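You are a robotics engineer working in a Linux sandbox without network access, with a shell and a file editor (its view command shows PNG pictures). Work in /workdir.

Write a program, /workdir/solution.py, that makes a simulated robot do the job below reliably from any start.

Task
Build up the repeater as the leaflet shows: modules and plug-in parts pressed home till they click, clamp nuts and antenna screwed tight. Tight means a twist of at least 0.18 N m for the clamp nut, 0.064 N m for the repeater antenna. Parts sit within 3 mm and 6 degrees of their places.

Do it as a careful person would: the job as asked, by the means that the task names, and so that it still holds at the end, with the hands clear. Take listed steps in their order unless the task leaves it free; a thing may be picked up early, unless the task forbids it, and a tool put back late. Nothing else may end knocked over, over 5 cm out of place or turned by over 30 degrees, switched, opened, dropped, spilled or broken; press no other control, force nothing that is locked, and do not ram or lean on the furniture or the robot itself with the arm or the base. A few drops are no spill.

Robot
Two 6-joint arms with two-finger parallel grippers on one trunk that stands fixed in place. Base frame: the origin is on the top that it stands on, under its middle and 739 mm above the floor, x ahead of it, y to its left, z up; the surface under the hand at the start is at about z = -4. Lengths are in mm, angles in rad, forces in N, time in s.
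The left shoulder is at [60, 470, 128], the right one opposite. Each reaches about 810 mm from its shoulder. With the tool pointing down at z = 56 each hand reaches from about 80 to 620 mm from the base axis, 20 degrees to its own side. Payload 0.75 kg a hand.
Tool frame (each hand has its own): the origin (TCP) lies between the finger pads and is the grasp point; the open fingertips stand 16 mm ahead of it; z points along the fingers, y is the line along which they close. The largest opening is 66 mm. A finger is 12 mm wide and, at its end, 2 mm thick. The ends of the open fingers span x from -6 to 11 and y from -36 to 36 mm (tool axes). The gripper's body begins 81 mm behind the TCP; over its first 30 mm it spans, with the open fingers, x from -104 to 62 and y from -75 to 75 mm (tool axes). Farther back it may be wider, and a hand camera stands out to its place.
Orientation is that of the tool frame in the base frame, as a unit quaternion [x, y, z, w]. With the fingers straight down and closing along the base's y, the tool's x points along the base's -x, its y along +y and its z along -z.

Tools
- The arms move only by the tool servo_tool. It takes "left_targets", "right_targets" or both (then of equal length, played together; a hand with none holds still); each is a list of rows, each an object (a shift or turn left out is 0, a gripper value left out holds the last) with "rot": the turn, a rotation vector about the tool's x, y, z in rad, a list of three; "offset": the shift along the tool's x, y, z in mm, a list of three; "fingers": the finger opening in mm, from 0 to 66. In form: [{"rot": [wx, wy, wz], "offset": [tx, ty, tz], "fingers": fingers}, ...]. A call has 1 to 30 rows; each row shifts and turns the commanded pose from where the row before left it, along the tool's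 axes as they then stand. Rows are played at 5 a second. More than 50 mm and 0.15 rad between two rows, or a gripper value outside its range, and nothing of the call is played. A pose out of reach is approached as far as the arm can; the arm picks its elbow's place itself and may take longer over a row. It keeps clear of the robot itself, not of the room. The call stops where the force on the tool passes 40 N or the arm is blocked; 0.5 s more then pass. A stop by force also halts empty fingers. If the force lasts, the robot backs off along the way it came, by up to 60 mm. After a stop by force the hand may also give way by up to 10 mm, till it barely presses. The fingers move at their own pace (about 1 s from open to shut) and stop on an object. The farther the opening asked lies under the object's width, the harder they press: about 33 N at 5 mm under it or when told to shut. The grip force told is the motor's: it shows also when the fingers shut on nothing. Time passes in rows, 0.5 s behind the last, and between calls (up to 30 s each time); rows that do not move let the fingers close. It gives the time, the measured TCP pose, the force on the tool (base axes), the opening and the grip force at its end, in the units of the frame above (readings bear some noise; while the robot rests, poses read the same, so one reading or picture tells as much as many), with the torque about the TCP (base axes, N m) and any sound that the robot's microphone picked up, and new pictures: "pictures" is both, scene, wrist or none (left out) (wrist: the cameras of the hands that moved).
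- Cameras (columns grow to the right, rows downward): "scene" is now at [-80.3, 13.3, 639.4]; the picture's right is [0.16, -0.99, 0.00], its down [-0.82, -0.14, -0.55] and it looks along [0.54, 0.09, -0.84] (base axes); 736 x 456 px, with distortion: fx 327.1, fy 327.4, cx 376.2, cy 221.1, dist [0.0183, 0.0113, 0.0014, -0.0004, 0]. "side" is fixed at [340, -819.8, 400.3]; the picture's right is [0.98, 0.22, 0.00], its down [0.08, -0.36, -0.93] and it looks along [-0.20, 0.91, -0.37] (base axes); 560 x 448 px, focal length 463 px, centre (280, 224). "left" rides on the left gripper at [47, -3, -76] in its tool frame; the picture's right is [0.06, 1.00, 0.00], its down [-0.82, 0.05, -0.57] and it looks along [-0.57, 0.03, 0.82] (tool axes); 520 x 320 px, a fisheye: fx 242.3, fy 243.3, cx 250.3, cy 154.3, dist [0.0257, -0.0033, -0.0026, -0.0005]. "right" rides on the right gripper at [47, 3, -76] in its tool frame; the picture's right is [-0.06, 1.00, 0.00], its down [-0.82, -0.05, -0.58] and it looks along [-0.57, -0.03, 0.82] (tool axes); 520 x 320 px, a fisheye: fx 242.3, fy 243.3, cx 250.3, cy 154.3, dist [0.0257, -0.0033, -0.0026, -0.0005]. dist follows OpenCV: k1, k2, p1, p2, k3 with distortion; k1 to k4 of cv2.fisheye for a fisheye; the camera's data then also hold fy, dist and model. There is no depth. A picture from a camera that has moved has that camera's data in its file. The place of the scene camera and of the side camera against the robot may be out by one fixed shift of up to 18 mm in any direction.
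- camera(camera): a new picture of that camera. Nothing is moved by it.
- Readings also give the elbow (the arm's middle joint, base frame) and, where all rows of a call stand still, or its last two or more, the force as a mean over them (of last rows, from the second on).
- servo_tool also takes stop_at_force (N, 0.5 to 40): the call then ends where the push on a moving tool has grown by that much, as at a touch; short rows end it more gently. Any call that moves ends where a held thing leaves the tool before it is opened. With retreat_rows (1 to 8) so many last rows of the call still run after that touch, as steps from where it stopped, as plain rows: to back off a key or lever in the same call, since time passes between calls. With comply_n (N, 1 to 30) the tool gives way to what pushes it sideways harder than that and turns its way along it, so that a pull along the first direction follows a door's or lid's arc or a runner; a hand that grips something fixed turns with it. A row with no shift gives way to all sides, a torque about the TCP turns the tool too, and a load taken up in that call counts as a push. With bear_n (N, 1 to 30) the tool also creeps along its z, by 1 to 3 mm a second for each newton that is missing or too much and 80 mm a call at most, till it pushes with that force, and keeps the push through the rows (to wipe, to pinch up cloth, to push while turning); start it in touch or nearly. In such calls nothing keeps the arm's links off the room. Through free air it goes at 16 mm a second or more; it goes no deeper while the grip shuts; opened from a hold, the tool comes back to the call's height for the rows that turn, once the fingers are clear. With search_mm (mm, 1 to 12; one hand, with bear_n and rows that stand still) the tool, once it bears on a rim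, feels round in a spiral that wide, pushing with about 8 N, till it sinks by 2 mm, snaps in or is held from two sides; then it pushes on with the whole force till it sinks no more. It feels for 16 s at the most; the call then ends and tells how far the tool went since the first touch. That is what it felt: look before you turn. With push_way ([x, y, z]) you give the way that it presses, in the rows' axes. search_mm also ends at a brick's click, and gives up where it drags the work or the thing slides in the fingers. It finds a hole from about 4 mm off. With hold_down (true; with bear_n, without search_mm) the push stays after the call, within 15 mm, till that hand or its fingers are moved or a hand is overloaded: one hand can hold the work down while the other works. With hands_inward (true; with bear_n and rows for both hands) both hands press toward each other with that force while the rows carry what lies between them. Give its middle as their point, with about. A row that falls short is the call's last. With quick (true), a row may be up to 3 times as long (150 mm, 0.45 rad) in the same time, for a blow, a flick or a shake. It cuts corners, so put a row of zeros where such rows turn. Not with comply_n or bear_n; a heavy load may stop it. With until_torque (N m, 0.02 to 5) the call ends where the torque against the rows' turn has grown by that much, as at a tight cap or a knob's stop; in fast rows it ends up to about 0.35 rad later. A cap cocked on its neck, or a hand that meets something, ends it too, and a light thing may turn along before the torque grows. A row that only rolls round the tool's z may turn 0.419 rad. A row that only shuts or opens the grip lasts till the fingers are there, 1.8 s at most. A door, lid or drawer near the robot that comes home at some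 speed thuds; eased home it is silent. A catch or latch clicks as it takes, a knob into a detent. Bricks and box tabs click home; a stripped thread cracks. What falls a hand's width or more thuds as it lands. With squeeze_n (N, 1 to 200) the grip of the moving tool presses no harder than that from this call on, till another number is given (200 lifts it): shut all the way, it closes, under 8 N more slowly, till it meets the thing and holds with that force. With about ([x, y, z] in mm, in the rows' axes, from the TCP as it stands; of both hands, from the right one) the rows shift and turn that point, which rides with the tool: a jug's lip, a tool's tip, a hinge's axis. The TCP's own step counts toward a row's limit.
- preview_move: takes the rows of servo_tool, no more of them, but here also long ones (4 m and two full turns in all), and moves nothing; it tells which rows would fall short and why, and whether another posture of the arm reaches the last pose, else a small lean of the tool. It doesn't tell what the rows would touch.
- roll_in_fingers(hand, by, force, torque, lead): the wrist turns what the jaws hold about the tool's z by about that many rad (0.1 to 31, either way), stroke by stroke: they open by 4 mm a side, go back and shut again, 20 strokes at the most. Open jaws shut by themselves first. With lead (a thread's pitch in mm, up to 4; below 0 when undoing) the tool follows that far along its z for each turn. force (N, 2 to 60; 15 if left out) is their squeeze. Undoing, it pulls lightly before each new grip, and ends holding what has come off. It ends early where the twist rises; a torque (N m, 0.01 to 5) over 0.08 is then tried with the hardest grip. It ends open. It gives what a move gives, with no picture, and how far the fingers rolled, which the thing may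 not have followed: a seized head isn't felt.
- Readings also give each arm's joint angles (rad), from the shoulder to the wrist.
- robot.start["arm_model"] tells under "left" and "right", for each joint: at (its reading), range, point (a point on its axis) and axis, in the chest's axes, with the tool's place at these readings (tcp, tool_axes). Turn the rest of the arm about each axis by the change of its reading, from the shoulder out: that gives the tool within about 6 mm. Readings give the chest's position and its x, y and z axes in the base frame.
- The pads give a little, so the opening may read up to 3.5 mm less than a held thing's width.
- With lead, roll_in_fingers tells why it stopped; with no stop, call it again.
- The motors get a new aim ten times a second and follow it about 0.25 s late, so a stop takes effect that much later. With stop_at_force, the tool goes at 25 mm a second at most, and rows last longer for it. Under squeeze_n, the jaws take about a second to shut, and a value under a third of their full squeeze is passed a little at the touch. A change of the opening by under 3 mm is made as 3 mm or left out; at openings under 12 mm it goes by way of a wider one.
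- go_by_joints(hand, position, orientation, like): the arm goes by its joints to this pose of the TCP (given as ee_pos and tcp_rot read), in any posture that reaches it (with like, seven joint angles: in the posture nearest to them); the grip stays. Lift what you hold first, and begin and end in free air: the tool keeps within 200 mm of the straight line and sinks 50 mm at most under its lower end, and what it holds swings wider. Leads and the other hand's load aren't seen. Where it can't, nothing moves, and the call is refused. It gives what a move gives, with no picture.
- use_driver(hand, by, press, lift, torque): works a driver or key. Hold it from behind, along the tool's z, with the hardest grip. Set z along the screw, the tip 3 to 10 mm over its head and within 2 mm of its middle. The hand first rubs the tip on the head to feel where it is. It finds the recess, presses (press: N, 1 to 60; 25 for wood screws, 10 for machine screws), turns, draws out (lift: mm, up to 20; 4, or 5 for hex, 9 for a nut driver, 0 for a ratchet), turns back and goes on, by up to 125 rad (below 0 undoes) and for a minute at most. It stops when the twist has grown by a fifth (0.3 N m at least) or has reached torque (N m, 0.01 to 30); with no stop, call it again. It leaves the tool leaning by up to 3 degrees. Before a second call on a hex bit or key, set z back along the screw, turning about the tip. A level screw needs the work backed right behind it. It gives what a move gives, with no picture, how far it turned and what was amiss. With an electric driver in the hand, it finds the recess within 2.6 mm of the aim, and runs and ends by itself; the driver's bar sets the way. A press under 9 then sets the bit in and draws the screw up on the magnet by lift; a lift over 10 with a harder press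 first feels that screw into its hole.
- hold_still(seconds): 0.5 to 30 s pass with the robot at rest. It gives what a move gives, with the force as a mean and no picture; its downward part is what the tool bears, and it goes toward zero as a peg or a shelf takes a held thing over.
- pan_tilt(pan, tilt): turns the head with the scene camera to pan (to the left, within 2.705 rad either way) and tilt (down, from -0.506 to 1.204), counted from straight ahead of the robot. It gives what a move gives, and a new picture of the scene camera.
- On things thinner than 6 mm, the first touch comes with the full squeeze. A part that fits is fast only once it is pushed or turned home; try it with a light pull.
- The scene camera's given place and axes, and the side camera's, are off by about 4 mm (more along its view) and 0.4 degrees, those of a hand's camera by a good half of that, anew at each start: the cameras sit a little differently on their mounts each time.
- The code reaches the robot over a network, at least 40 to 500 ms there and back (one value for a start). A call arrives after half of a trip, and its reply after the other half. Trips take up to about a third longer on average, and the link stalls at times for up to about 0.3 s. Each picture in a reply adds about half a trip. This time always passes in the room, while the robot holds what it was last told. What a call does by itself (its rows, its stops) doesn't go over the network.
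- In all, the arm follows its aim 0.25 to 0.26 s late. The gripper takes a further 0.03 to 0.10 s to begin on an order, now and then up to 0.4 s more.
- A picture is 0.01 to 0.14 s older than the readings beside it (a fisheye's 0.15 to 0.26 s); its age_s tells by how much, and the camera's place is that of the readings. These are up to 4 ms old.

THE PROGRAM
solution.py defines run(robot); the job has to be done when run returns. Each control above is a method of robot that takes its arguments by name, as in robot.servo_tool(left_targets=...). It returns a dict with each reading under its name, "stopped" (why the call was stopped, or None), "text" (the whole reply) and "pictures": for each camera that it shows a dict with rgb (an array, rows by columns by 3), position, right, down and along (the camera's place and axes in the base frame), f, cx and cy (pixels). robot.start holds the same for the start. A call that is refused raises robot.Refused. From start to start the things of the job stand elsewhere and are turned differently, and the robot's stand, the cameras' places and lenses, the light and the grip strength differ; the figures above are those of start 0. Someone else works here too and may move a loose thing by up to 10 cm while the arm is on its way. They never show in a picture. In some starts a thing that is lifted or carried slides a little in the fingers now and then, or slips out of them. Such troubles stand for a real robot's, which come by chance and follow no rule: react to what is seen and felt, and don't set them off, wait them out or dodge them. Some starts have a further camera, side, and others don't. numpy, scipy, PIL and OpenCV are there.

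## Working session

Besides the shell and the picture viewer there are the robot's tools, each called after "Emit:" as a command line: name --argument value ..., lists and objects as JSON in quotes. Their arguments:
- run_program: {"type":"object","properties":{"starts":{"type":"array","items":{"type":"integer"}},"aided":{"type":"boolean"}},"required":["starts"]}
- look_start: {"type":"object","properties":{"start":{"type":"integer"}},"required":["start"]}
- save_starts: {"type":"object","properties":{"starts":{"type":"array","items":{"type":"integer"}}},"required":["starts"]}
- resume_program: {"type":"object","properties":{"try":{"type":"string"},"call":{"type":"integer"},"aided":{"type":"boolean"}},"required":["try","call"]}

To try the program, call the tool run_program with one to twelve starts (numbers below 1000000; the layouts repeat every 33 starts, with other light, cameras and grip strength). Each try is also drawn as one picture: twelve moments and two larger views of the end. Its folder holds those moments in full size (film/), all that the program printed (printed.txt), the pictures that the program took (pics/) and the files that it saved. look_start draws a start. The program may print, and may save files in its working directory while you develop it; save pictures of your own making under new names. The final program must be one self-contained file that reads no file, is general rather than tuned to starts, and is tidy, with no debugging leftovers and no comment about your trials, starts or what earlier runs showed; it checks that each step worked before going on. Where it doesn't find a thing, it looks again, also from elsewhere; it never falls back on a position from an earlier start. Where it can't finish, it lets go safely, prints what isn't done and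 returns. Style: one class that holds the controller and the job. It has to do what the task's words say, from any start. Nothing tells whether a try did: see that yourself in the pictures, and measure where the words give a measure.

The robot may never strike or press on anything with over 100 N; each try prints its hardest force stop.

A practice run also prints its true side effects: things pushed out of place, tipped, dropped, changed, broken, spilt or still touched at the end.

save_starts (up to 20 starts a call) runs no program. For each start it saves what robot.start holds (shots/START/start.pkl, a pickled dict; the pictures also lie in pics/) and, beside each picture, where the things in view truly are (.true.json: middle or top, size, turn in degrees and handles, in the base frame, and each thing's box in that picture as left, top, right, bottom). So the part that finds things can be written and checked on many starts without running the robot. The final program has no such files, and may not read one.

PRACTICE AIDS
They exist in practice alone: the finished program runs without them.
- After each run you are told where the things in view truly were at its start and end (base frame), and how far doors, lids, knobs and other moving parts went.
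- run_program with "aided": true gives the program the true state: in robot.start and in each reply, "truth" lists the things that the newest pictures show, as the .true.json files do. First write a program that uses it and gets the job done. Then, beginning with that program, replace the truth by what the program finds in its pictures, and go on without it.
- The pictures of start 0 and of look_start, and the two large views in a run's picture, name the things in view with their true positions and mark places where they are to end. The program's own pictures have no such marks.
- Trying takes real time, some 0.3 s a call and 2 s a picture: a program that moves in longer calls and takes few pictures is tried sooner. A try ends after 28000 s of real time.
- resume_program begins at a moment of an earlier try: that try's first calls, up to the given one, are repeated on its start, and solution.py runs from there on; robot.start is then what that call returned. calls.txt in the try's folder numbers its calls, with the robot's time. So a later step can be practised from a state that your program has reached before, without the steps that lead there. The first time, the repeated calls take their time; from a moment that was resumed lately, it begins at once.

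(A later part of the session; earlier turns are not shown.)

Emit:
run_program --starts '[474,475,476,477,478,479,480,481,482,483,484,485]' --aided false

```text
start 474: the program ran to its end; ended at 2398 s after 911 calls; force stops 0; side effects: none; picture: runs/040_start474/film.png
truly, at the start (base frame, mm): clamp bar middle [201.0, -26.0, 13.0], turned -87.0 degrees; power module middle [163.0, 266.0, 12.0], turned 26.0 degrees; receiver module middle [353.0, 234.0, 12.0], turned -80.0 degrees; control module middle [240.0, 422.0, 12.0], turned 7.0 degrees; transmitter module middle [407.0, 371.0, 12.0], turned -12.0 degrees; orange link plug middle [460.0, -72.0, 2.0], turned -129.0 degrees; white link plug middle [500.0, -186.0, 2.0], turned 132.0 degrees; black link plug middle [437.0, 2.0, 2.0], turned 107.0 degrees; purple channel crystal middle [566.0, -303.0, 2.0], turned -122.0 degrees; teal channel crystal middle [629.0, -211.0, 2.0], turned 133.0 degrees; pink channel crystal middle [655.0, -355.0, 2.0], turned -74.0 degrees; brown channel crystal middle [118.0, -14.0, 2.0], turned 57.0 degrees; blade fuse middle [217.0, -210.0, 1.0], turned -178.0 degrees; blade fuse middle [522.0, -397.0, 1.0], turned 174.0 degrees; plan key middle [307.0, -368.0, 27.0], turned -83.0 degrees; squelch knob middle [299.0, -417.0, 5.0], turned 37.0 degrees
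truly, at the end (base frame, mm): clamp bar middle [375.0, 34.0, 73.0], turned 97.0 degrees; power module middle [321.0, 105.0, 38.0], turned -83.0 degrees; receiver module middle [327.0, 54.0, 38.0], turned -83.0 degrees; control module middle [334.0, 2.0, 43.0], turned -83.0 degrees; transmitter module middle [340.0, -50.0, 38.0], turned -83.0 degrees; orange link plug middle [277.0, 74.0, 73.0], turned 96.0 degrees; white link plug middle [283.0, 22.0, 73.0], turned 97.0 degrees; black link plug middle [289.0, -30.0, 73.0], turned 97.0 degrees; purple channel crystal middle [312.0, 52.0, 76.0], turned 97.0 degrees; teal channel crystal middle [341.0, 55.0, 76.0], turned 98.0 degrees; pink channel crystal middle [324.0, -52.0, 76.0], turned 97.0 degrees; brown channel crystal middle [354.0, -48.0, 76.0], turned 97.0 degrees; blade fuse middle [306.0, 104.0, 74.0], turned 97.0 degrees; blade fuse middle [335.0, 107.0, 74.0], turned 97.0 degrees; plan key middle [318.0, 0.0, 81.0], turned -83.0 degrees; squelch knob middle [348.0, 4.0, 77.0], turned 122.0 degrees
power module, attempt 1: it is not where it was
clamp bar, attempt 1: it does not go in
left clamp nut, attempt 1: it hangs by its edge
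antenna, attempt 1: it does not stand in its seat
The repeater is built up.

start 475: the program ran to its end; ended at 2094 s after 801 calls; force stops 0; side effects: none; picture: runs/040_start475/film.png
truly, at the start (base frame, mm): clamp bar middle [206.0, 78.0, 9.0], turned -69.0 degrees; power module middle [295.0, 365.0, 8.0], turned -107.0 degrees; receiver module middle [385.0, 259.0, 8.0], turned 86.0 degrees; control module middle [428.0, 505.0, 8.0], turned -48.0 degrees; transmitter module middle [545.0, 326.0, 8.0], turned 71.0 degrees; orange link plug middle [214.0, -88.0, -2.0], turned 67.0 degrees; white link plug middle [219.0, -381.0, -2.0], turned 8.0 degrees; black link plug middle [228.0, -235.0, -2.0], turned 6.0 degrees; purple channel crystal middle [202.0, -159.0, -2.0], turned -51.0 degrees; teal channel crystal middle [280.0, -415.0, -2.0], turned 172.0 degrees; pink channel crystal middle [364.0, -411.0, -2.0], turned -165.0 degrees; brown channel crystal middle [136.0, -308.0, -2.0], turned 117.0 degrees; blade fuse middle [642.0, -321.0, -3.0], turned -124.0 degrees; blade fuse middle [431.0, -116.0, -3.0], turned 96.0 degrees; plan key middle [318.0, -350.0, 23.0], turned -89.0 degrees; squelch knob middle [495.0, 8.0, 1.0], turned 40.0 degrees
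truly, at the end (base frame, mm): clamp bar middle [423.0, 43.0, 69.0], turned -89.0 degrees; power module middle [375.0, 119.0, 34.0], turned -89.0 degrees; receiver module middle [377.0, 67.0, 34.0], turned -89.0 degrees; control module middle [378.0, 16.0, 39.0], turned -89.0 degrees; transmitter module middle [379.0, -36.0, 34.0], turned -89.0 degrees; orange link plug middle [328.0, 92.0, 69.0], turned 91.0 degrees; white link plug middle [329.0, 40.0, 69.0], turned 91.0 degrees; black link plug middle [331.0, -12.0, 69.0], turned 92.0 degrees; purple channel crystal middle [361.0, 67.0, 72.0], turned 92.0 degrees; teal channel crystal middle [391.0, 68.0, 72.0], turned 92.0 degrees; pink channel crystal middle [363.0, -37.0, 72.0], turned 92.0 degrees; brown channel crystal middle [393.0, -36.0, 72.0], turned 91.0 degrees; blade fuse middle [390.0, 120.0, 71.0], turned 90.0 degrees; blade fuse middle [360.0, 119.0, 70.0], turned 91.0 degrees; plan key middle [362.0, 15.0, 78.0], turned -88.0 degrees; squelch knob middle [392.0, 16.0, 73.0], turned -7.0 degrees
The repeater is built up.

start 476: the program ran to its end; ended at 2058 s after 772 calls; force stops 1, the hardest at 40 N; side effects: none; picture: runs/040_start476/film.png
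truly, at the start (base frame, mm): clamp bar middle [206.0, 67.0, 10.0], turned -74.0 degrees; power module middle [116.0, 286.0, 9.0], turned 34.0 degrees; receiver module middle [313.0, 546.0, 9.0], turned 165.0 degrees; control module middle [447.0, 460.0, 9.0], turned -136.0 degrees; transmitter module middle [282.0, 269.0, 23.0], turned -74.0 degrees; orange link plug middle [250.0, -379.0, -1.0], turned -106.0 degrees; white link plug middle [537.0, -152.0, -1.0], turned 108.0 degrees; black link plug middle [365.0, -61.0, -1.0], turned -175.0 degrees; purple channel crystal middle [408.0, -345.0, -2.0], turned 92.0 degrees; teal channel crystal middle [604.0, -343.0, -2.0], turned -173.0 degrees; pink channel crystal middle [504.0, -251.0, -2.0], turned -175.0 degrees; brown channel crystal middle [158.0, -215.0, -2.0], turned 149.0 degrees; blade fuse middle [537.0, -331.0, -3.0], turned -31.0 degrees; blade fuse middle [247.0, -181.0, -3.0], turned -78.0 degrees; plan key middle [307.0, -301.0, 24.0], turned -83.0 degrees; squelch knob middle [376.0, -168.0, 20.0], turned -101.0 degrees
truly, at the end (base frame, mm): clamp bar middle [377.0, 100.0, 70.0], turned -84.0 degrees; power module middle [324.0, 172.0, 35.0], turned -84.0 degrees; receiver module middle [329.0, 120.0, 35.0], turned -84.0 degrees; control module middle [335.0, 68.0, 40.0], turned -83.0 degrees; transmitter module middle [341.0, 17.0, 35.0], turned -83.0 degrees; orange link plug middle [279.0, 141.0, 70.0], turned 96.0 degrees; white link plug middle [285.0, 89.0, 70.0], turned 96.0 degrees; black link plug middle [290.0, 37.0, 70.0], turned 97.0 degrees; purple channel crystal middle [314.0, 118.0, 73.0], turned 95.0 degrees; teal channel crystal middle [343.0, 122.0, 73.0], turned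 96.0 degrees; pink channel crystal middle [325.0, 15.0, 73.0], turned 97.0 degrees; brown channel crystal middle [355.0, 18.0, 73.0], turned 96.0 degrees; blade fuse middle [308.0, 170.0, 71.0], turned -84.0 degrees; blade fuse middle [338.0, 173.0, 71.0], turned 95.0 degrees; plan key middle [319.0, 67.0, 78.0], turned 96.0 degrees; squelch knob middle [349.0, 70.0, 74.0], turned -49.0 degrees
control module, attempt 1: stopped in row 6 (left hand): the held thing left the tool; the commanded pose is now the measured one
The repeater is built up.

start 477: the program ran to its end; ended at 2106 s after 764 calls; force stops 0; side effects: none; picture: runs/040_start477/film.png
truly, at the start (base frame, mm): clamp bar middle [238.0, 40.0, 14.0], turned -92.0 degrees; power module middle [467.0, 372.0, 13.0], turned -89.0 degrees; receiver module middle [183.0, 272.0, 13.0], turned -7.0 degrees; control module middle [388.0, 528.0, 13.0], turned -81.0 degrees; transmitter module middle [314.0, 313.0, 13.0], turned -31.0 degrees; orange link plug middle [217.0, -420.0, 3.0], turned -178.0 degrees; white link plug middle [347.0, -413.0, 3.0], turned -173.0 degrees; black link plug middle [212.0, -174.0, 3.0], turned 72.0 degrees; purple channel crystal middle [334.0, -122.0, 2.0], turned 63.0 degrees; teal channel crystal middle [516.0, -223.0, 2.0], turned 163.0 degrees; pink channel crystal middle [169.0, -45.0, 2.0], turned 78.0 degrees; brown channel crystal middle [532.0, -387.0, 2.0], turned 74.0 degrees; blade fuse middle [105.0, 84.0, 1.0], turned 162.0 degrees; blade fuse middle [474.0, -414.0, 1.0], turned -41.0 degrees; plan key middle [273.0, -348.0, 28.0], turned -91.0 degrees; squelch knob middle [334.0, -348.0, 24.0], turned 129.0 degrees
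truly, at the end (base frame, mm): clamp bar middle [399.0, 39.0, 74.0], turned 88.0 degrees; power module middle [356.0, 118.0, 39.0], turned -92.0 degrees; receiver module middle [354.0, 66.0, 39.0], turned -92.0 degrees; control module middle [353.0, 14.0, 44.0], turned -92.0 degrees; transmitter module middle [351.0, -38.0, 39.0], turned -92.0 degrees; orange link plug middle [307.0, 94.0, 74.0], turned 89.0 degrees; white link plug middle [306.0, 42.0, 74.0], turned 89.0 degrees; black link plug middle [304.0, -10.0, 74.0], turned 89.0 degrees; purple channel crystal middle [338.0, 67.0, 77.0], turned 88.0 degrees; teal channel crystal middle [368.0, 66.0, 77.0], turned 88.0 degrees; pink channel crystal middle [335.0, -37.0, 77.0], turned 89.0 degrees; brown channel crystal middle [365.0, -38.0, 77.0], turned 88.0 degrees; blade fuse middle [370.0, 118.0, 75.0], turned 87.0 degrees; blade fuse middle [340.0, 119.0, 76.0], turned 88.0 degrees; plan key middle [337.0, 15.0, 82.0], turned -92.0 degrees; squelch knob middle [367.0, 14.0, 78.0], turned -67.0 degrees
The repeater is built up.

start 478: the program ran to its end; ended at 2090 s after 796 calls; force stops 0; side effects: none; picture: runs/040_start478/film.png
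truly, at the start (base frame, mm): clamp bar middle [121.0, 16.0, 7.0], turned -94.0 degrees; power module middle [274.0, 496.0, 6.0], turned 163.0 degrees; receiver module middle [243.0, 236.0, 6.0], turned -88.0 degrees; control module middle [153.0, 347.0, 6.0], turned -69.0 degrees; transmitter module middle [376.0, 353.0, 6.0], turned -1.0 degrees; orange link plug middle [35.0, -132.0, -4.0], turned 92.0 degrees; white link plug middle [183.0, -186.0, -4.0], turned 112.0 degrees; black link plug middle [141.0, -323.0, -4.0], turned 160.0 degrees; purple channel crystal middle [411.0, -35.0, -4.0], turned -83.0 degrees; teal channel crystal middle [535.0, -192.0, -4.0], turned -124.0 degrees; pink channel crystal middle [111.0, -179.0, -4.0], turned 46.0 degrees; brown channel crystal middle [205.0, -411.0, -4.0], turned -105.0 degrees; blade fuse middle [376.0, -119.0, -5.0], turned 107.0 degrees; blade fuse middle [182.0, -7.0, -5.0], turned -17.0 degrees; plan key middle [253.0, -352.0, 21.0], turned -86.0 degrees; squelch knob middle [451.0, -340.0, -1.0], turned 178.0 degrees
truly, at the end (base frame, mm): clamp bar middle [342.0, 45.0, 67.0], turned -86.0 degrees; power module middle [292.0, 120.0, 32.0], turned -86.0 degrees; receiver module middle [296.0, 68.0, 32.0], turned -87.0 degrees; control module middle [299.0, 16.0, 37.0], turned -86.0 degrees; transmitter module middle [302.0, -36.0, 32.0], turned -86.0 degrees; orange link plug middle [246.0, 91.0, 67.0], turned 94.0 degrees; white link plug middle [249.0, 39.0, 67.0], turned -87.0 degrees; black link plug middle [253.0, -13.0, 67.0], turned 94.0 degrees; purple channel crystal middle [280.0, 67.0, 70.0], turned 94.0 degrees; teal channel crystal middle [310.0, 69.0, 70.0], turned 94.0 degrees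; pink channel crystal middle [286.0, -37.0, 70.0], turned 94.0 degrees; brown channel crystal middle [316.0, -35.0, 70.0], turned 93.0 degrees; blade fuse middle [276.0, 119.0, 69.0], turned -86.0 degrees; blade fuse middle [306.0, 120.0, 68.0], turned 94.0 degrees; plan key middle [283.0, 14.0, 75.0], turned 93.0 degrees; squelch knob middle [313.0, 17.0, 71.0], turned -14.0 degrees
receiver module, attempt 1: it has slid too far in the fingers
control module, attempt 1: it has slid too far in the fingers
The repeater is built up.

start 479: the program ran to its end; ended at 2210 s after 854 calls; force stops 0; side effects: none; picture: runs/040_start479/film.png
truly, at the start (base frame, mm): clamp bar middle [221.0, 80.0, 11.0], turned -89.0 degrees; power module middle [333.0, 372.0, 10.0], turned 97.0 degrees; receiver module middle [126.0, 181.0, 10.0], turned -159.0 degrees; control module middle [261.0, 275.0, 10.0], turned -93.0 degrees; transmitter module middle [482.0, 388.0, 10.0], turned 94.0 degrees; orange link plug middle [455.0, 48.0, 0.0], turned -63.0 degrees; white link plug middle [646.0, -219.0, 0.0], turned 30.0 degrees; black link plug middle [157.0, -374.0, 0.0], turned 154.0 degrees; purple channel crystal middle [494.0, -249.0, 0.0], turned -109.0 degrees; teal channel crystal middle [555.0, -300.0, 0.0], turned -123.0 degrees; pink channel crystal middle [210.0, -265.0, 0.0], turned -43.0 degrees; brown channel crystal middle [92.0, -70.0, 0.0], turned -172.0 degrees; blade fuse middle [163.0, -8.0, -1.0], turned -8.0 degrees; blade fuse middle [488.0, -172.0, -1.0], turned 84.0 degrees; plan key middle [252.0, -316.0, 25.0], turned -92.0 degrees; squelch knob middle [147.0, -153.0, 3.0], turned -174.0 degrees
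truly, at the end (base frame, mm): clamp bar middle [384.0, 69.0, 71.0], turned -93.0 degrees; power module middle [341.0, 149.0, 36.0], turned -92.0 degrees; receiver module middle [339.0, 97.0, 36.0], turned -93.0 degrees; control module middle [337.0, 45.0, 41.0], turned -92.0 degrees; transmitter module middle [335.0, -7.0, 36.0], turned -92.0 degrees; orange link plug middle [293.0, 125.0, 71.0], turned 87.0 degrees; white link plug middle [290.0, 73.0, 71.0], turned 87.0 degrees; black link plug middle [288.0, 21.0, 71.0], turned 88.0 degrees; purple channel crystal middle [323.0, 98.0, 74.0], turned 89.0 degrees; teal channel crystal middle [353.0, 97.0, 74.0], turned 87.0 degrees; pink channel crystal middle [319.0, -6.0, 74.0], turned 88.0 degrees; brown channel crystal middle [349.0, -7.0, 74.0], turned 88.0 degrees; blade fuse middle [326.0, 150.0, 72.0], turned 87.0 degrees; blade fuse middle [356.0, 149.0, 73.0], turned 88.0 degrees; plan key middle [321.0, 46.0, 79.0], turned 88.0 degrees; squelch knob middle [351.0, 45.0, 75.0], turned -84.0 degrees
rear fuse, attempt 1: it has slid too far in the fingers
rear fuse, attempt 2: it has slid too far in the fingers
rear fuse, attempt 3: it has slid too far in the fingers
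The repeater is built up.

start 480: the program ran to its end; ended at 2561 s after 897 calls; force stops 0; side effects: none; picture: runs/040_start480/film.png
truly, at the start (base frame, mm): clamp bar middle [164.0, 91.0, 15.0], turned -72.0 degrees; power module middle [290.0, 498.0, 14.0], turned 35.0 degrees; receiver module middle [391.0, 308.0, 14.0], turned -78.0 degrees; control module middle [483.0, 438.0, 14.0], turned -161.0 degrees; transmitter module middle [195.0, 298.0, 14.0], turned -96.0 degrees; orange link plug middle [471.0, -50.0, 4.0], turned -63.0 degrees; white link plug middle [129.0, -154.0, 4.0], turned 135.0 degrees; black link plug middle [582.0, -272.0, 4.0], turned -53.0 degrees; purple channel crystal middle [73.0, -227.0, 4.0], turned 174.0 degrees; teal channel crystal middle [508.0, -247.0, 4.0], turned 27.0 degrees; pink channel crystal middle [97.0, -275.0, 4.0], turned -109.0 degrees; brown channel crystal middle [459.0, -363.0, 4.0], turned -104.0 degrees; blade fuse middle [538.0, -336.0, 3.0], turned 36.0 degrees; blade fuse middle [198.0, -257.0, 3.0], turned -117.0 degrees; plan key middle [272.0, -301.0, 29.0], turned -90.0 degrees; squelch knob middle [391.0, -275.0, 25.0], turned 32.0 degrees
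truly, at the end (base frame, mm): clamp bar middle [385.0, 91.0, 75.0], turned -90.0 degrees; power module middle [339.0, 168.0, 40.0], turned -90.0 degrees; receiver module middle [339.0, 116.0, 40.0], turned -90.0 degrees; control module middle [340.0, 64.0, 45.0], turned -90.0 degrees; transmitter module middle [340.0, 12.0, 40.0], turned -89.0 degrees; orange link plug middle [291.0, 142.0, 75.0], turned 90.0 degrees; white link plug middle [291.0, 90.0, 75.0], turned 90.0 degrees; black link plug middle [292.0, 38.0, 75.0], turned 91.0 degrees; purple channel crystal middle [323.0, 116.0, 78.0], turned 90.0 degrees; teal channel crystal middle [353.0, 116.0, 78.0], turned 90.0 degrees; pink channel crystal middle [324.0, 12.0, 78.0], turned 91.0 degrees; brown channel crystal middle [354.0, 12.0, 78.0], turned 91.0 degrees; blade fuse middle [323.0, 168.0, 77.0], turned 91.0 degrees; blade fuse middle [353.0, 168.0, 76.0], turned 90.0 degrees; plan key middle [324.0, 64.0, 83.0], turned -90.0 degrees; squelch knob middle [354.0, 64.0, 79.0], turned 100.0 degrees
antenna, attempt 1: it does not stand in its seat
antenna, attempt 2: the fingers can't get at it
antenna, attempt 3: it does not come to rest in its seat
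The repeater is built up.

start 481: the program ran to its end; ended at 2106 s after 801 calls; force stops 0; side effects: none; picture: runs/040_start481/film.png
truly, at the start (base frame, mm): clamp bar middle [207.0, 140.0, 10.0], turned -91.0 degrees; power module middle [421.0, 500.0, 9.0], turned -5.0 degrees; receiver module middle [377.0, 404.0, 23.0], turned -94.0 degrees; control module middle [285.0, 567.0, 9.0], turned -177.0 degrees; transmitter module middle [84.0, 283.0, 9.0], turned 88.0 degrees; orange link plug middle [63.0, -134.0, -1.0], turned 131.0 degrees; white link plug middle [577.0, -204.0, -1.0], turned 75.0 degrees; black link plug middle [125.0, -60.0, -1.0], turned 54.0 degrees; purple channel crystal middle [159.0, -161.0, -2.0], turned -155.0 degrees; teal channel crystal middle [182.0, -98.0, -2.0], turned 16.0 degrees; pink channel crystal middle [195.0, -26.0, -2.0], turned -24.0 degrees; brown channel crystal middle [443.0, 42.0, -2.0], turned -73.0 degrees; blade fuse middle [479.0, -289.0, -3.0], turned -123.0 degrees; blade fuse middle [487.0, -157.0, -3.0], turned -21.0 degrees; plan key middle [249.0, -227.0, 24.0], turned -91.0 degrees; squelch knob middle [406.0, -277.0, 2.0], turned -108.0 degrees
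truly, at the end (base frame, mm): clamp bar middle [373.0, 161.0, 69.0], turned -91.0 degrees; power module middle [330.0, 240.0, 34.0], turned -91.0 degrees; receiver module middle [329.0, 188.0, 34.0], turned -91.0 degrees; control module middle [328.0, 136.0, 39.0], turned -91.0 degrees; transmitter module middle [326.0, 84.0, 35.0], turned -91.0 degrees; orange link plug middle [281.0, 215.0, 70.0], turned 88.0 degrees; white link plug middle [280.0, 163.0, 70.0], turned 89.0 degrees; black link plug middle [279.0, 111.0, 70.0], turned 89.0 degrees; purple channel crystal middle [313.0, 188.0, 73.0], turned -91.0 degrees; teal channel crystal middle [343.0, 187.0, 72.0], turned 88.0 degrees; pink channel crystal middle [310.0, 84.0, 73.0], turned 88.0 degrees; brown channel crystal middle [340.0, 84.0, 73.0], turned 88.0 degrees; blade fuse middle [314.0, 240.0, 71.0], turned -90.0 degrees; blade fuse middle [344.0, 240.0, 70.0], turned 89.0 degrees; plan key middle [312.0, 136.0, 77.0], turned 89.0 degrees; squelch knob middle [342.0, 136.0, 74.0], turned 164.0 degrees
control module, attempt 1: stopped in row 6 (left hand): the held thing left the tool; the commanded pose is now the measured one
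The repeater is built up.

start 482: the program ran to its end; ended at 1975 s after 769 calls; force stops 0; side effects: none; picture: runs/040_start482/film.png
truly, at the start (base frame, mm): clamp bar middle [249.0, 22.0, 8.0], turned -82.0 degrees; power module middle [425.0, 436.0, 7.0], turned -149.0 degrees; receiver module middle [227.0, 284.0, 7.0], turned -145.0 degrees; control module middle [234.0, 520.0, 7.0], turned -155.0 degrees; transmitter module middle [470.0, 286.0, 7.0], turned 0.0 degrees; orange link plug middle [411.0, -376.0, -3.0], turned 11.0 degrees; white link plug middle [563.0, -385.0, -3.0], turned 103.0 degrees; black link plug middle [605.0, -204.0, -3.0], turned 31.0 degrees; purple channel crystal middle [504.0, -77.0, -4.0], turned 54.0 degrees; teal channel crystal middle [195.0, 38.0, -4.0], turned -150.0 degrees; pink channel crystal middle [268.0, -202.0, -4.0], turned -142.0 degrees; brown channel crystal middle [483.0, 65.0, -4.0], turned -20.0 degrees; blade fuse middle [255.0, -289.0, -5.0], turned 4.0 degrees; blade fuse middle [540.0, -191.0, -5.0], turned -90.0 degrees; plan key middle [343.0, -320.0, 22.0], turned -84.0 degrees; squelch knob middle [262.0, -120.0, 0.0], turned 150.0 degrees
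truly, at the end (base frame, mm): clamp bar middle [418.0, 79.0, 68.0], turned -84.0 degrees; power module middle [364.0, 153.0, 33.0], turned -83.0 degrees; receiver module middle [369.0, 101.0, 33.0], turned -84.0 degrees; control module middle [375.0, 49.0, 38.0], turned -84.0 degrees; transmitter module middle [381.0, -3.0, 33.0], turned -84.0 degrees; orange link plug middle [319.0, 121.0, 68.0], turned 96.0 degrees; white link plug middle [325.0, 70.0, 68.0], turned 97.0 degrees; black link plug middle [330.0, 18.0, 68.0], turned 96.0 degrees; purple channel crystal middle [354.0, 99.0, 71.0], turned 96.0 degrees; teal channel crystal middle [383.0, 102.0, 71.0], turned 96.0 degrees; pink channel crystal middle [365.0, -4.0, 71.0], turned 96.0 degrees; brown channel crystal middle [395.0, -1.0, 71.0], turned 96.0 degrees; blade fuse middle [348.0, 151.0, 69.0], turned 96.0 degrees; blade fuse middle [378.0, 155.0, 69.0], turned 97.0 degrees; plan key middle [359.0, 48.0, 76.0], turned 96.0 degrees; squelch knob middle [389.0, 51.0, 72.0], turned 85.0 degrees
The repeater is built up.

start 483: the program ran to its end; ended at 2447 s after 1023 calls; force stops 0; side effects: none; picture: runs/040_start483/film.png
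truly, at the start (base frame, mm): clamp bar middle [244.0, -12.0, 13.0], turned -87.0 degrees; power module middle [445.0, 236.0, 12.0], turned 0.0 degrees; receiver module middle [293.0, 319.0, 12.0], turned -54.0 degrees; control module middle [238.0, 485.0, 12.0], turned -162.0 degrees; transmitter module middle [237.0, 191.0, 12.0], turned -97.0 degrees; orange link plug middle [102.0, -181.0, 2.0], turned 174.0 degrees; white link plug middle [149.0, -322.0, 2.0], turned -21.0 degrees; black link plug middle [165.0, 50.0, 2.0], turned -16.0 degrees; purple channel crystal middle [157.0, -129.0, 1.0], turned -162.0 degrees; teal channel crystal middle [531.0, -302.0, 1.0], turned -180.0 degrees; pink channel crystal middle [550.0, -348.0, 1.0], turned 116.0 degrees; brown channel crystal middle [476.0, -74.0, 1.0], turned -75.0 degrees; blade fuse middle [460.0, 69.0, 0.0], turned 144.0 degrees; blade fuse middle [281.0, -478.0, 0.0], turned -9.0 degrees; plan key middle [307.0, -389.0, 27.0], turned -86.0 degrees; squelch knob middle [214.0, -164.0, 5.0], turned 77.0 degrees
truly, at the end (base frame, mm): clamp bar middle [398.0, 8.0, 72.0], turned -86.0 degrees; power module middle [347.0, 83.0, 37.0], turned -86.0 degrees; receiver module middle [351.0, 31.0, 37.0], turned -87.0 degrees; control module middle [354.0, -21.0, 42.0], turned -86.0 degrees; transmitter module middle [357.0, -73.0, 38.0], turned -86.0 degrees; orange link plug middle [301.0, 54.0, 73.0], turned 93.0 degrees; white link plug middle [304.0, 2.0, 73.0], turned 94.0 degrees; black link plug middle [308.0, -50.0, 73.0], turned 94.0 degrees; purple channel crystal middle [335.0, 30.0, 76.0], turned 95.0 degrees; teal channel crystal middle [365.0, 32.0, 75.0], turned 94.0 degrees; pink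 channel crystal middle [341.0, -74.0, 76.0], turned 94.0 degrees; brown channel crystal middle [371.0, -72.0, 76.0], turned 93.0 degrees; blade fuse middle [361.0, 84.0, 74.0], turned 93.0 degrees; blade fuse middle [331.0, 82.0, 74.0], turned 94.0 degrees; plan key middle [338.0, -23.0, 81.0], turned -87.0 degrees; squelch knob middle [368.0, -20.0, 77.0], turned -14.0 degrees
antenna, attempt 1: it does not stand in its seat
antenna, attempt 2: it does not go in
antenna, attempt 3: it does not come to rest in its seat
antenna, attempt 4: it does not go in
The repeater is built up.

start 484: the program ran to its end; ended at 1802 s after 506 calls; force stops 0; side effects: none; picture: runs/040_start484/film.png
truly, at the start (base frame, mm): clamp bar middle [258.0, -7.0, 14.0], turned -89.0 degrees; power module middle [414.0, 310.0, 13.0], turned -133.0 degrees; receiver module middle [287.0, 205.0, 13.0], turned 109.0 degrees; control module middle [484.0, 467.0, 13.0], turned 61.0 degrees; transmitter module middle [215.0, 347.0, 13.0], turned 154.0 degrees; orange link plug middle [205.0, -432.0, 3.0], turned -79.0 degrees; white link plug middle [195.0, -108.0, 3.0], turned 22.0 degrees; black link plug middle [212.0, -252.0, 3.0], turned 162.0 degrees; purple channel crystal middle [70.0, -285.0, 3.0], turned 45.0 degrees; teal channel crystal middle [159.0, 105.0, 3.0], turned -161.0 degrees; pink channel crystal middle [563.0, -244.0, 3.0], turned 125.0 degrees; brown channel crystal middle [493.0, -115.0, 3.0], turned -156.0 degrees; blade fuse middle [557.0, -420.0, 2.0], turned -48.0 degrees; blade fuse middle [520.0, -335.0, 2.0], turned -67.0 degrees; plan key middle [299.0, -381.0, 28.0], turned -91.0 degrees; squelch knob middle [389.0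, -177.0, 24.0], turned 97.0 degrees
truly, at the end (base frame, mm): clamp bar middle [258.0, -7.0, 14.0], turned -89.0 degrees; power module middle [346.0, 431.0, 13.0], turned -122.0 degrees; receiver module middle [287.0, 205.0, 13.0], turned 109.0 degrees; control module middle [484.0, 467.0, 13.0], turned 61.0 degrees; transmitter module middle [215.0, 347.0, 13.0], turned 154.0 degrees; orange link plug middle [205.0, -432.0, 3.0], turned -79.0 degrees; white link plug middle [195.0, -108.0, 3.0], turned 22.0 degrees; black link plug middle [212.0, -252.0, 3.0], turned 162.0 degrees; purple channel crystal middle [70.0, -285.0, 3.0], turned 45.0 degrees; teal channel crystal middle [159.0, 105.0, 3.0], turned -161.0 degrees; pink channel crystal middle [563.0, -244.0, 3.0], turned 125.0 degrees; brown channel crystal middle [493.0, -115.0, 3.0], turned -156.0 degrees; blade fuse middle [557.0, -420.0, 2.0], turned -48.0 degrees; blade fuse middle [520.0, -335.0, 2.0], turned -67.0 degrees; plan key middle [299.0, -381.0, 28.0], turned -91.0 degrees; squelch knob middle [389.0, -177.0, 24.0], turned 97.0 degrees
power module, attempt 1: no grasp leads to its place
power module, attempt 2: no grasp leads to its place
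power module, attempt 3: no grasp leads to its place
power module, attempt 4: no grasp leads to its place
power module, attempt 5: no grasp leads to its place
power module, attempt 6: no grasp leads to its place
power module, attempt 7: no grasp leads to its place
power module, attempt 8: no grasp leads to its place
Not done: power module, receiver module, control module, transmitter module, clamp bar, left clamp nut, right clamp nut, orange link, white link, black link, rear fuse, front fuse, teal crystal, purple crystal, brown crystal, pink crystal, squelch knob, plan key, antenna.

start 485: the program ran to its end; ended at 2180 s after 773 calls; force stops 0; side effects: none; picture: runs/040_start485/film.png
truly, at the start (base frame, mm): clamp bar middle [222.0, 164.0, 16.0], turned -81.0 degrees; power module middle [595.0, 421.0, 15.0], turned -126.0 degrees; receiver module middle [262.0, 534.0, 15.0], turned 80.0 degrees; control module middle [117.0, 270.0, 15.0], turned 180.0 degrees; transmitter module middle [441.0, 335.0, 15.0], turned 166.0 degrees; orange link plug middle [45.0, -128.0, 5.0], turned 17.0 degrees; white link plug middle [178.0, -193.0, 5.0], turned 49.0 degrees; black link plug middle [119.0, 50.0, 5.0], turned 9.0 degrees; purple channel crystal middle [520.0, -364.0, 4.0], turned -9.0 degrees; teal channel crystal middle [112.0, -259.0, 4.0], turned 179.0 degrees; pink channel crystal middle [359.0, -70.0, 4.0], turned -4.0 degrees; brown channel crystal middle [610.0, -209.0, 4.0], turned -156.0 degrees; blade fuse middle [215.0, -59.0, 3.0], turned -4.0 degrees; blade fuse middle [190.0, -385.0, 3.0], turned -146.0 degrees; plan key middle [258.0, -300.0, 30.0], turned -93.0 degrees; squelch knob middle [474.0, -382.0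, 8.0], turned -50.0 degrees
truly, at the end (base frame, mm): clamp bar middle [392.0, 84.0, 75.0], turned 87.0 degrees; power module middle [351.0, 163.0, 40.0], turned -93.0 degrees; receiver module middle [348.0, 112.0, 40.0], turned -93.0 degrees; control module middle [346.0, 60.0, 46.0], turned -93.0 degrees; transmitter module middle [343.0, 8.0, 41.0], turned -93.0 degrees; orange link plug middle [302.0, 140.0, 76.0], turned 86.0 degrees; white link plug middle [299.0, 88.0, 76.0], turned 88.0 degrees; black link plug middle [296.0, 36.0, 76.0], turned 88.0 degrees; purple channel crystal middle [332.0, 112.0, 79.0], turned 87.0 degrees; teal channel crystal middle [362.0, 111.0, 79.0], turned 87.0 degrees; pink channel crystal middle [327.0, 9.0, 79.0], turned 88.0 degrees; brown channel crystal middle [357.0, 7.0, 79.0], turned 87.0 degrees; blade fuse middle [365.0, 163.0, 76.0], turned 87.0 degrees; blade fuse middle [335.0, 164.0, 76.0], turned 87.0 degrees; plan key middle [330.0, 60.0, 84.0], turned 86.0 degrees; squelch knob middle [360.0, 59.0, 80.0], turned -175.0 degrees
The repeater is built up.
```

```bash
cd /workdir; cat dev/fin.py; cat src/p7_plan.py
```

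```text
# views of a final-build run, rebuilt from its pics
from bench import *
import harness
def pics_of(run):
    return sorted(((int(os.path.basename(f).split('_')[0]),os.path.basename(f)[:-4].split('_')[1],f) for f in glob.glob(f'/workdir/runs/{run}/pics/*.png')))
def start_job(run):
    st=pickle.load(open(f'/workdir/shots/{run.split("start")[1]}/start.pkl','rb'));j=RepeaterJob(Record(start=st));j.find_mounts();return j
def view_of(j,cam,f,opening=66):
    d=loadpic(f);r=dict(j.reading,pictures={cam:d})
    if cam in HANDS:
        T=make_view(d).pose@inverse(j.mounts[cam]);r[cam+'_ee_pos']=T[:3,3];r[cam+'_tcp_rot']=Rotation.from_matrix(T[:3,:3]).as_quat();r[cam+'_grip_width']=opening
    j.reading=r;return j.last_view(cam)
def surveys(run):
    P=pics_of(run);return [P[i:i+12] for i,p in enumerate(P) if p[1]=='scene' and p[0]]

    # ------------------------------------------------------------ planning

    def grasp_costs(self, part, poses, usable, gape):
        """By pose, hand and grasp: how awkward it is to hold the part there; infinite where it can't be."""
        grasps, bodies = part.grasps, self.bodies(part)
        costs = np.full((len(poses), len(HANDS), len(usable)), np.inf)
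        pairs = np.argwhere(usable & (poses[:, 2, :3] @ grasps.poses[:, :3, 2].T < -0.3))
        for batch in np.array_split(pairs, len(pairs) // 1500 + 1):
            for side, hand in enumerate(HANDS):
                tools = poses[batch[:, 0]] @ grasps.poses[batch[:, 1]]
                joints = joints_for(hand, np.array([tools, tools @ shift(z=-STANDOFF), shift(z=part.lift) @ tools]))
                slack = np.where(abs(joints - joints[0]).max((0, 2)) < 0.7, joint_room(joints).min(0), -1)
                some = np.flatnonzero(slack > 0)
                _, fore, tool = arm_frames(hand, joints[:2, some])
                room = clearance(np.concatenate([balls_at(tool, HAND_BALLS), balls_at(fore, FOREARM_BALLS)], 2), bodies).min(0)
                some, room = some[room > 3], room[room > 3]
                widths, gaps = grasps.widths[batch[some, 1]], np.zeros(len(some))
                for width in np.unique(widths):
                    opening, alike = min(width + gape, OPEN), some[widths == width]
                    balls = np.vstack([finger_balls(opening)]
                                      + [finger_balls(opening)[::3] - (0, 0, back, 0) for back in (20, STANDOFF)])
                    gaps[widths == width] = np.minimum(clearance(balls_at(tools[alike], balls), bodies, 4.0),
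                                                       self.own_room(hand, joints[:, alike], opening).min(0))
                cost = (0.06 * np.maximum(15 - room, 0) + 0.25 * (4 - gaps) + 4 * np.maximum(0.25 - slack[some], 0)
                        + (1 + tools[some, 2, 2]) + 12 * stretch(joints[:, some]).max(0))
                costs[batch[some, 0], side, batch[some, 1]] = np.where(gaps > 0.3, cost, np.inf)
        return costs

    def free_spots(self, part):
        """Points on the table, well apart, with room for the part and the fingers."""
        x, y = np.meshgrid(np.arange(-360, 481, 20), np.arange(-260, 141, 20))
        feet = place(self.bench(), np.c_[x.ravel(), y.ravel(), 0 * x.ravel()])
        balls = np.c_[feet + 5 * EZ, np.full(len(feet), min(norm(part.size[[0, 2]]) / 2, 45))]
        room = clearance(balls[:, None], self.bodies(part)[1:], 70.0)
        reach = np.array([abs(norm(feet - shoulder) - 440) for shoulder in SHOULDERS.values()])
        merit = np.where(room > 18, room - 0.2 * reach.min(0) - 0.05 * reach.max(0), -np.inf)
        spots = []
        while len(spots) < 14 and np.isfinite(merit.max()):
            spots.append(feet[merit.argmax()])
            merit[norm(feet - spots[-1]) < 75] = -np.inf
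        return spots

    def stops_for(self, part, rests):
        """Poses in which the part can be set down on the table in one of these ways."""
        stops = np.array([shift(*spot) @ turn("z", yaw * DEG) @ rest
                          for spot in self.free_spots(part) for yaw in range(0, 360, 30) for rest in rests]).reshape(-1, 4, 4)
        return stops[clearance(balls_at(stops, part.balls), self.bodies(part)[1:]) > 15]

    def plan(self, part, aside=False):
        """The first move of the easiest way to the part's seat: a hand, a grasp and where to set it down, if at all.

        With aside the way has to lead over the table. None if there is no way.
        """
        grasps = part.grasps
        starts, seats = part.pose @ part.twins, self.chassis() @ part.seat @ part.twins
        first = self.grasp_costs(part, starts, np.ones(len(grasps.costs), bool), PICK_GAPE)
        if not np.isfinite(first).any():
            return None
        last = self.grasp_costs(part, shift(z=part.proud) @ seats, grasps.final, SEAT_GAPE)
        take, seat = first.min(0) + grasps.costs, last.min(0) + grasps.views
        onward, stops = seat, None
        for breadth in (30, 150):
            if (take + onward).min() < (5 + 2 * REGRASP if breadth > 30 else 5 * (not aside)):
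                break
            usable = np.zeros(len(grasps.costs), bool)
            for costs in (*take, *(seat + grasps.costs)):
                ranked = np.argsort(costs)[:np.isfinite(costs).sum()]
                usable[ranked[:breadth // 2]] = usable[ranked[::len(ranked) // breadth + 1]] = True
            usable[grasps.costs == 0] |= breadth > 30
            stops = self.stops_for(part, part.rests + [way for way in part.stands if abs(way[2, 0] * part.pose[2, 0]) > 0.9])
            middle = self.grasp_costs(part, stops, usable, PICK_GAPE)
            for _ in range(3):
                via = middle + (middle + grasps.costs + onward).min((1, 2), keepdims=True) + REGRASP
                onward = np.minimum(seat, via.min(0, initial=np.inf))
        total = take + (via.min(0, initial=np.inf) if aside else onward)
        if not np.isfinite(total.min()):
            return None
        side, grasp = np.unravel_index(total.argmin(), total.shape)
        part.pose = starts[first[:, side, grasp].argmin()]
        direct = onward[side, grasp] == seat[side, grasp] and not aside
        return Record(hand=HANDS[side], index=grasp, grasp=grasps.poses[grasp], width=grasps.widths[grasp], cost=total.min(),
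                      twin=part.twins[last[:, side, grasp].argmin() * direct],
                      stop=None if direct else stops[via[:, side, grasp].argmin()])

    def plan_touch(self, part, pose, point, way=0 * EX, width=0.0):
        """A hand and a tool pose that put the fingertips, a width apart, on a point of the part's top, and can go on by a way."""
        yaw, lean = (a.ravel() * DEG for a in np.meshgrid(range(0, 360, 15), range(-60, 61, 6)))
        edge = np.clip(lean / 0.3, -1, 1) * (4.85 if way.any() else 0)
        poses = shift(*point) @ shift(z=(4.85 - abs(edge)) * abs(np.sin(lean))) @ turn("z", heading(pose[:2, 0]) + yaw)
        poses = poses @ turn("y", np.pi + lean) @ shift(edge) @ shift(*-FINGER_TIP)
        others, costs = self.bodies(part), []
        for hand in HANDS:
            joints = joints_for(hand, np.array([poses, shift(*way) @ poses, shift(z=30) @ poses, shift(*way + 30 * EZ) @ poses]))
            slack = np.where(abs(joints - joints[0]).max((0, 2)) < 1, joint_room(joints).min(0), -1)
            room = np.minimum(self.room_at(hand, joints[0], width, others + [(part.model, shift(z=-3) @ pose)]),
                              self.room_at(hand, joints[1], width, others))
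            cost = (3 * abs(lean) + 6 * np.maximum(0.3 - slack, 0) + np.maximum(2.5 - room, 0) + 0.6 * (hand != self.busy)
                    + 0.1 * abs(joints[0] - self.joints(hand)).sum(1) + 12 * stretch(joints[:2]).max(0))
            costs.append(np.where((slack > 0) & (room > 0), cost, np.inf))
        side, best = np.unravel_index(np.argmin(costs), (len(HANDS), len(poses)))
        return Record(hand=HANDS[side], pose=poses[best], way=way, width=width) if np.isfinite(costs[side][best]) else None

    def plan_drag(self, part):
        """A touch that drags the part along a free, straight way to where more grasps reach it."""
        yaws, lengths = np.arange(0, 360, 20) * DEG + heading(self.bench()[:2, 0]), np.arange(0, 121, 5)
        ways = lengths[:, None, None] * turn("z", yaws)[:, :3, 0]
        poses = shift(*np.moveaxis(ways, -1, 0)) @ part.pose
        room = clearance(balls_at(shift(z=4) @ poses, part.balls), self.bodies(part), 1.0)
        ends = (np.minimum.accumulate(room) > room[0] - 1.5) & (lengths[:, None] % 30 == 0) & (lengths[:, None] > 0)
        ends[ends] = [not unsound(part, pose, self.hiders(part)) for pose in poses[ends]]
        costs = self.grasp_costs(part, (poses[ends][:, None] @ part.twins).reshape(-1, 4, 4), part.grasps.costs < 0.4, PICK_GAPE)
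        counts = np.isfinite(costs).sum((1, 2)).reshape(-1, len(part.twins)).sum(1)
        spare = clearance(balls_at(poses[ends], part.balls), self.bodies(part)[1:], 40.0)
        body, longest = part.model.boxes[0], part.pose[:3, part.size.argmax()] * part.size.max()
        points = place(part.pose, part.middle if part.kind == "antenna" else body.mean(0)) + np.outer((0, -0.2, 0.2), longest)
        width = 5.0 * (min((body[1] - body[0])[abs(part.pose[2, :3]) < 0.8]) > 17)
        for way in ways[ends][np.argsort(norm(ways[ends]) / 300 - spare / 100 - counts / counts.max(initial=1))][:8]:
            for point in on_top(points - 2 * unit(way), [(part.model, part.pose)]):
                touch = self.plan_touch(part, part.pose, point, way, width) if np.isfinite(point[2]) else None
                if touch:
                    return touch
        raise RuntimeError("the fingers can't get at it")
```

View /workdir/runs/040_start484/film.png

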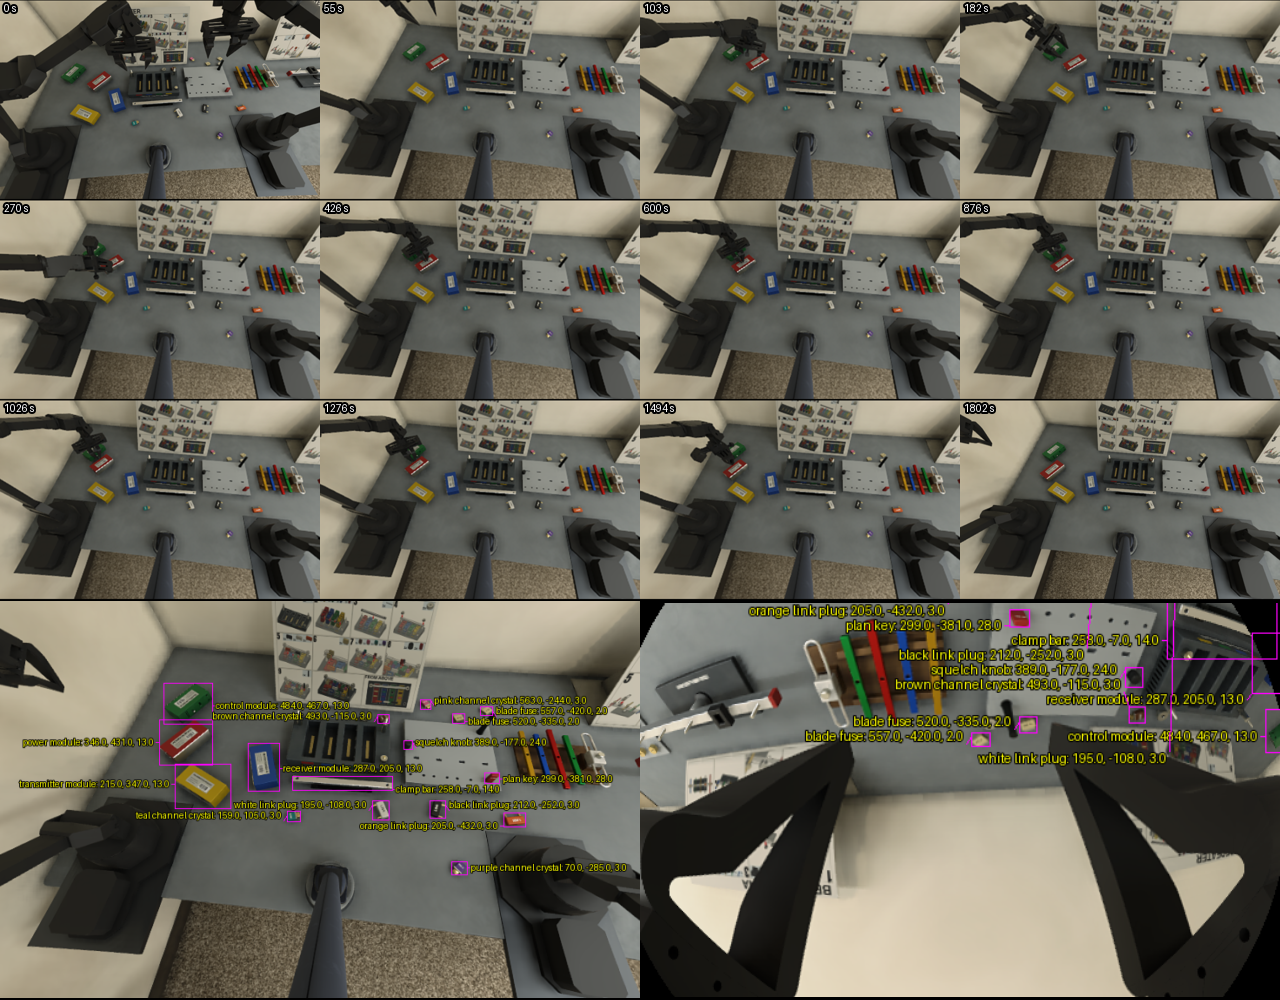

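Emit:
save_starts --starts '[484,483,480,474]'

```text
shots/484: start.pkl, pics/000_scene.true.json, pics/000_right.true.json, pics/000_left.true.json, pics/000_side.true.json
shots/483: start.pkl, pics/000_scene.true.json, pics/000_right.true.json, pics/000_left.true.json, pics/000_side.true.json
shots/480: start.pkl, pics/000_scene.true.json, pics/000_right.true.json, pics/000_left.true.json, pics/000_side.true.json
shots/474: start.pkl, pics/000_scene.true.json, pics/000_right.true.json, pics/000_left.true.json, pics/000_side.true.json
```

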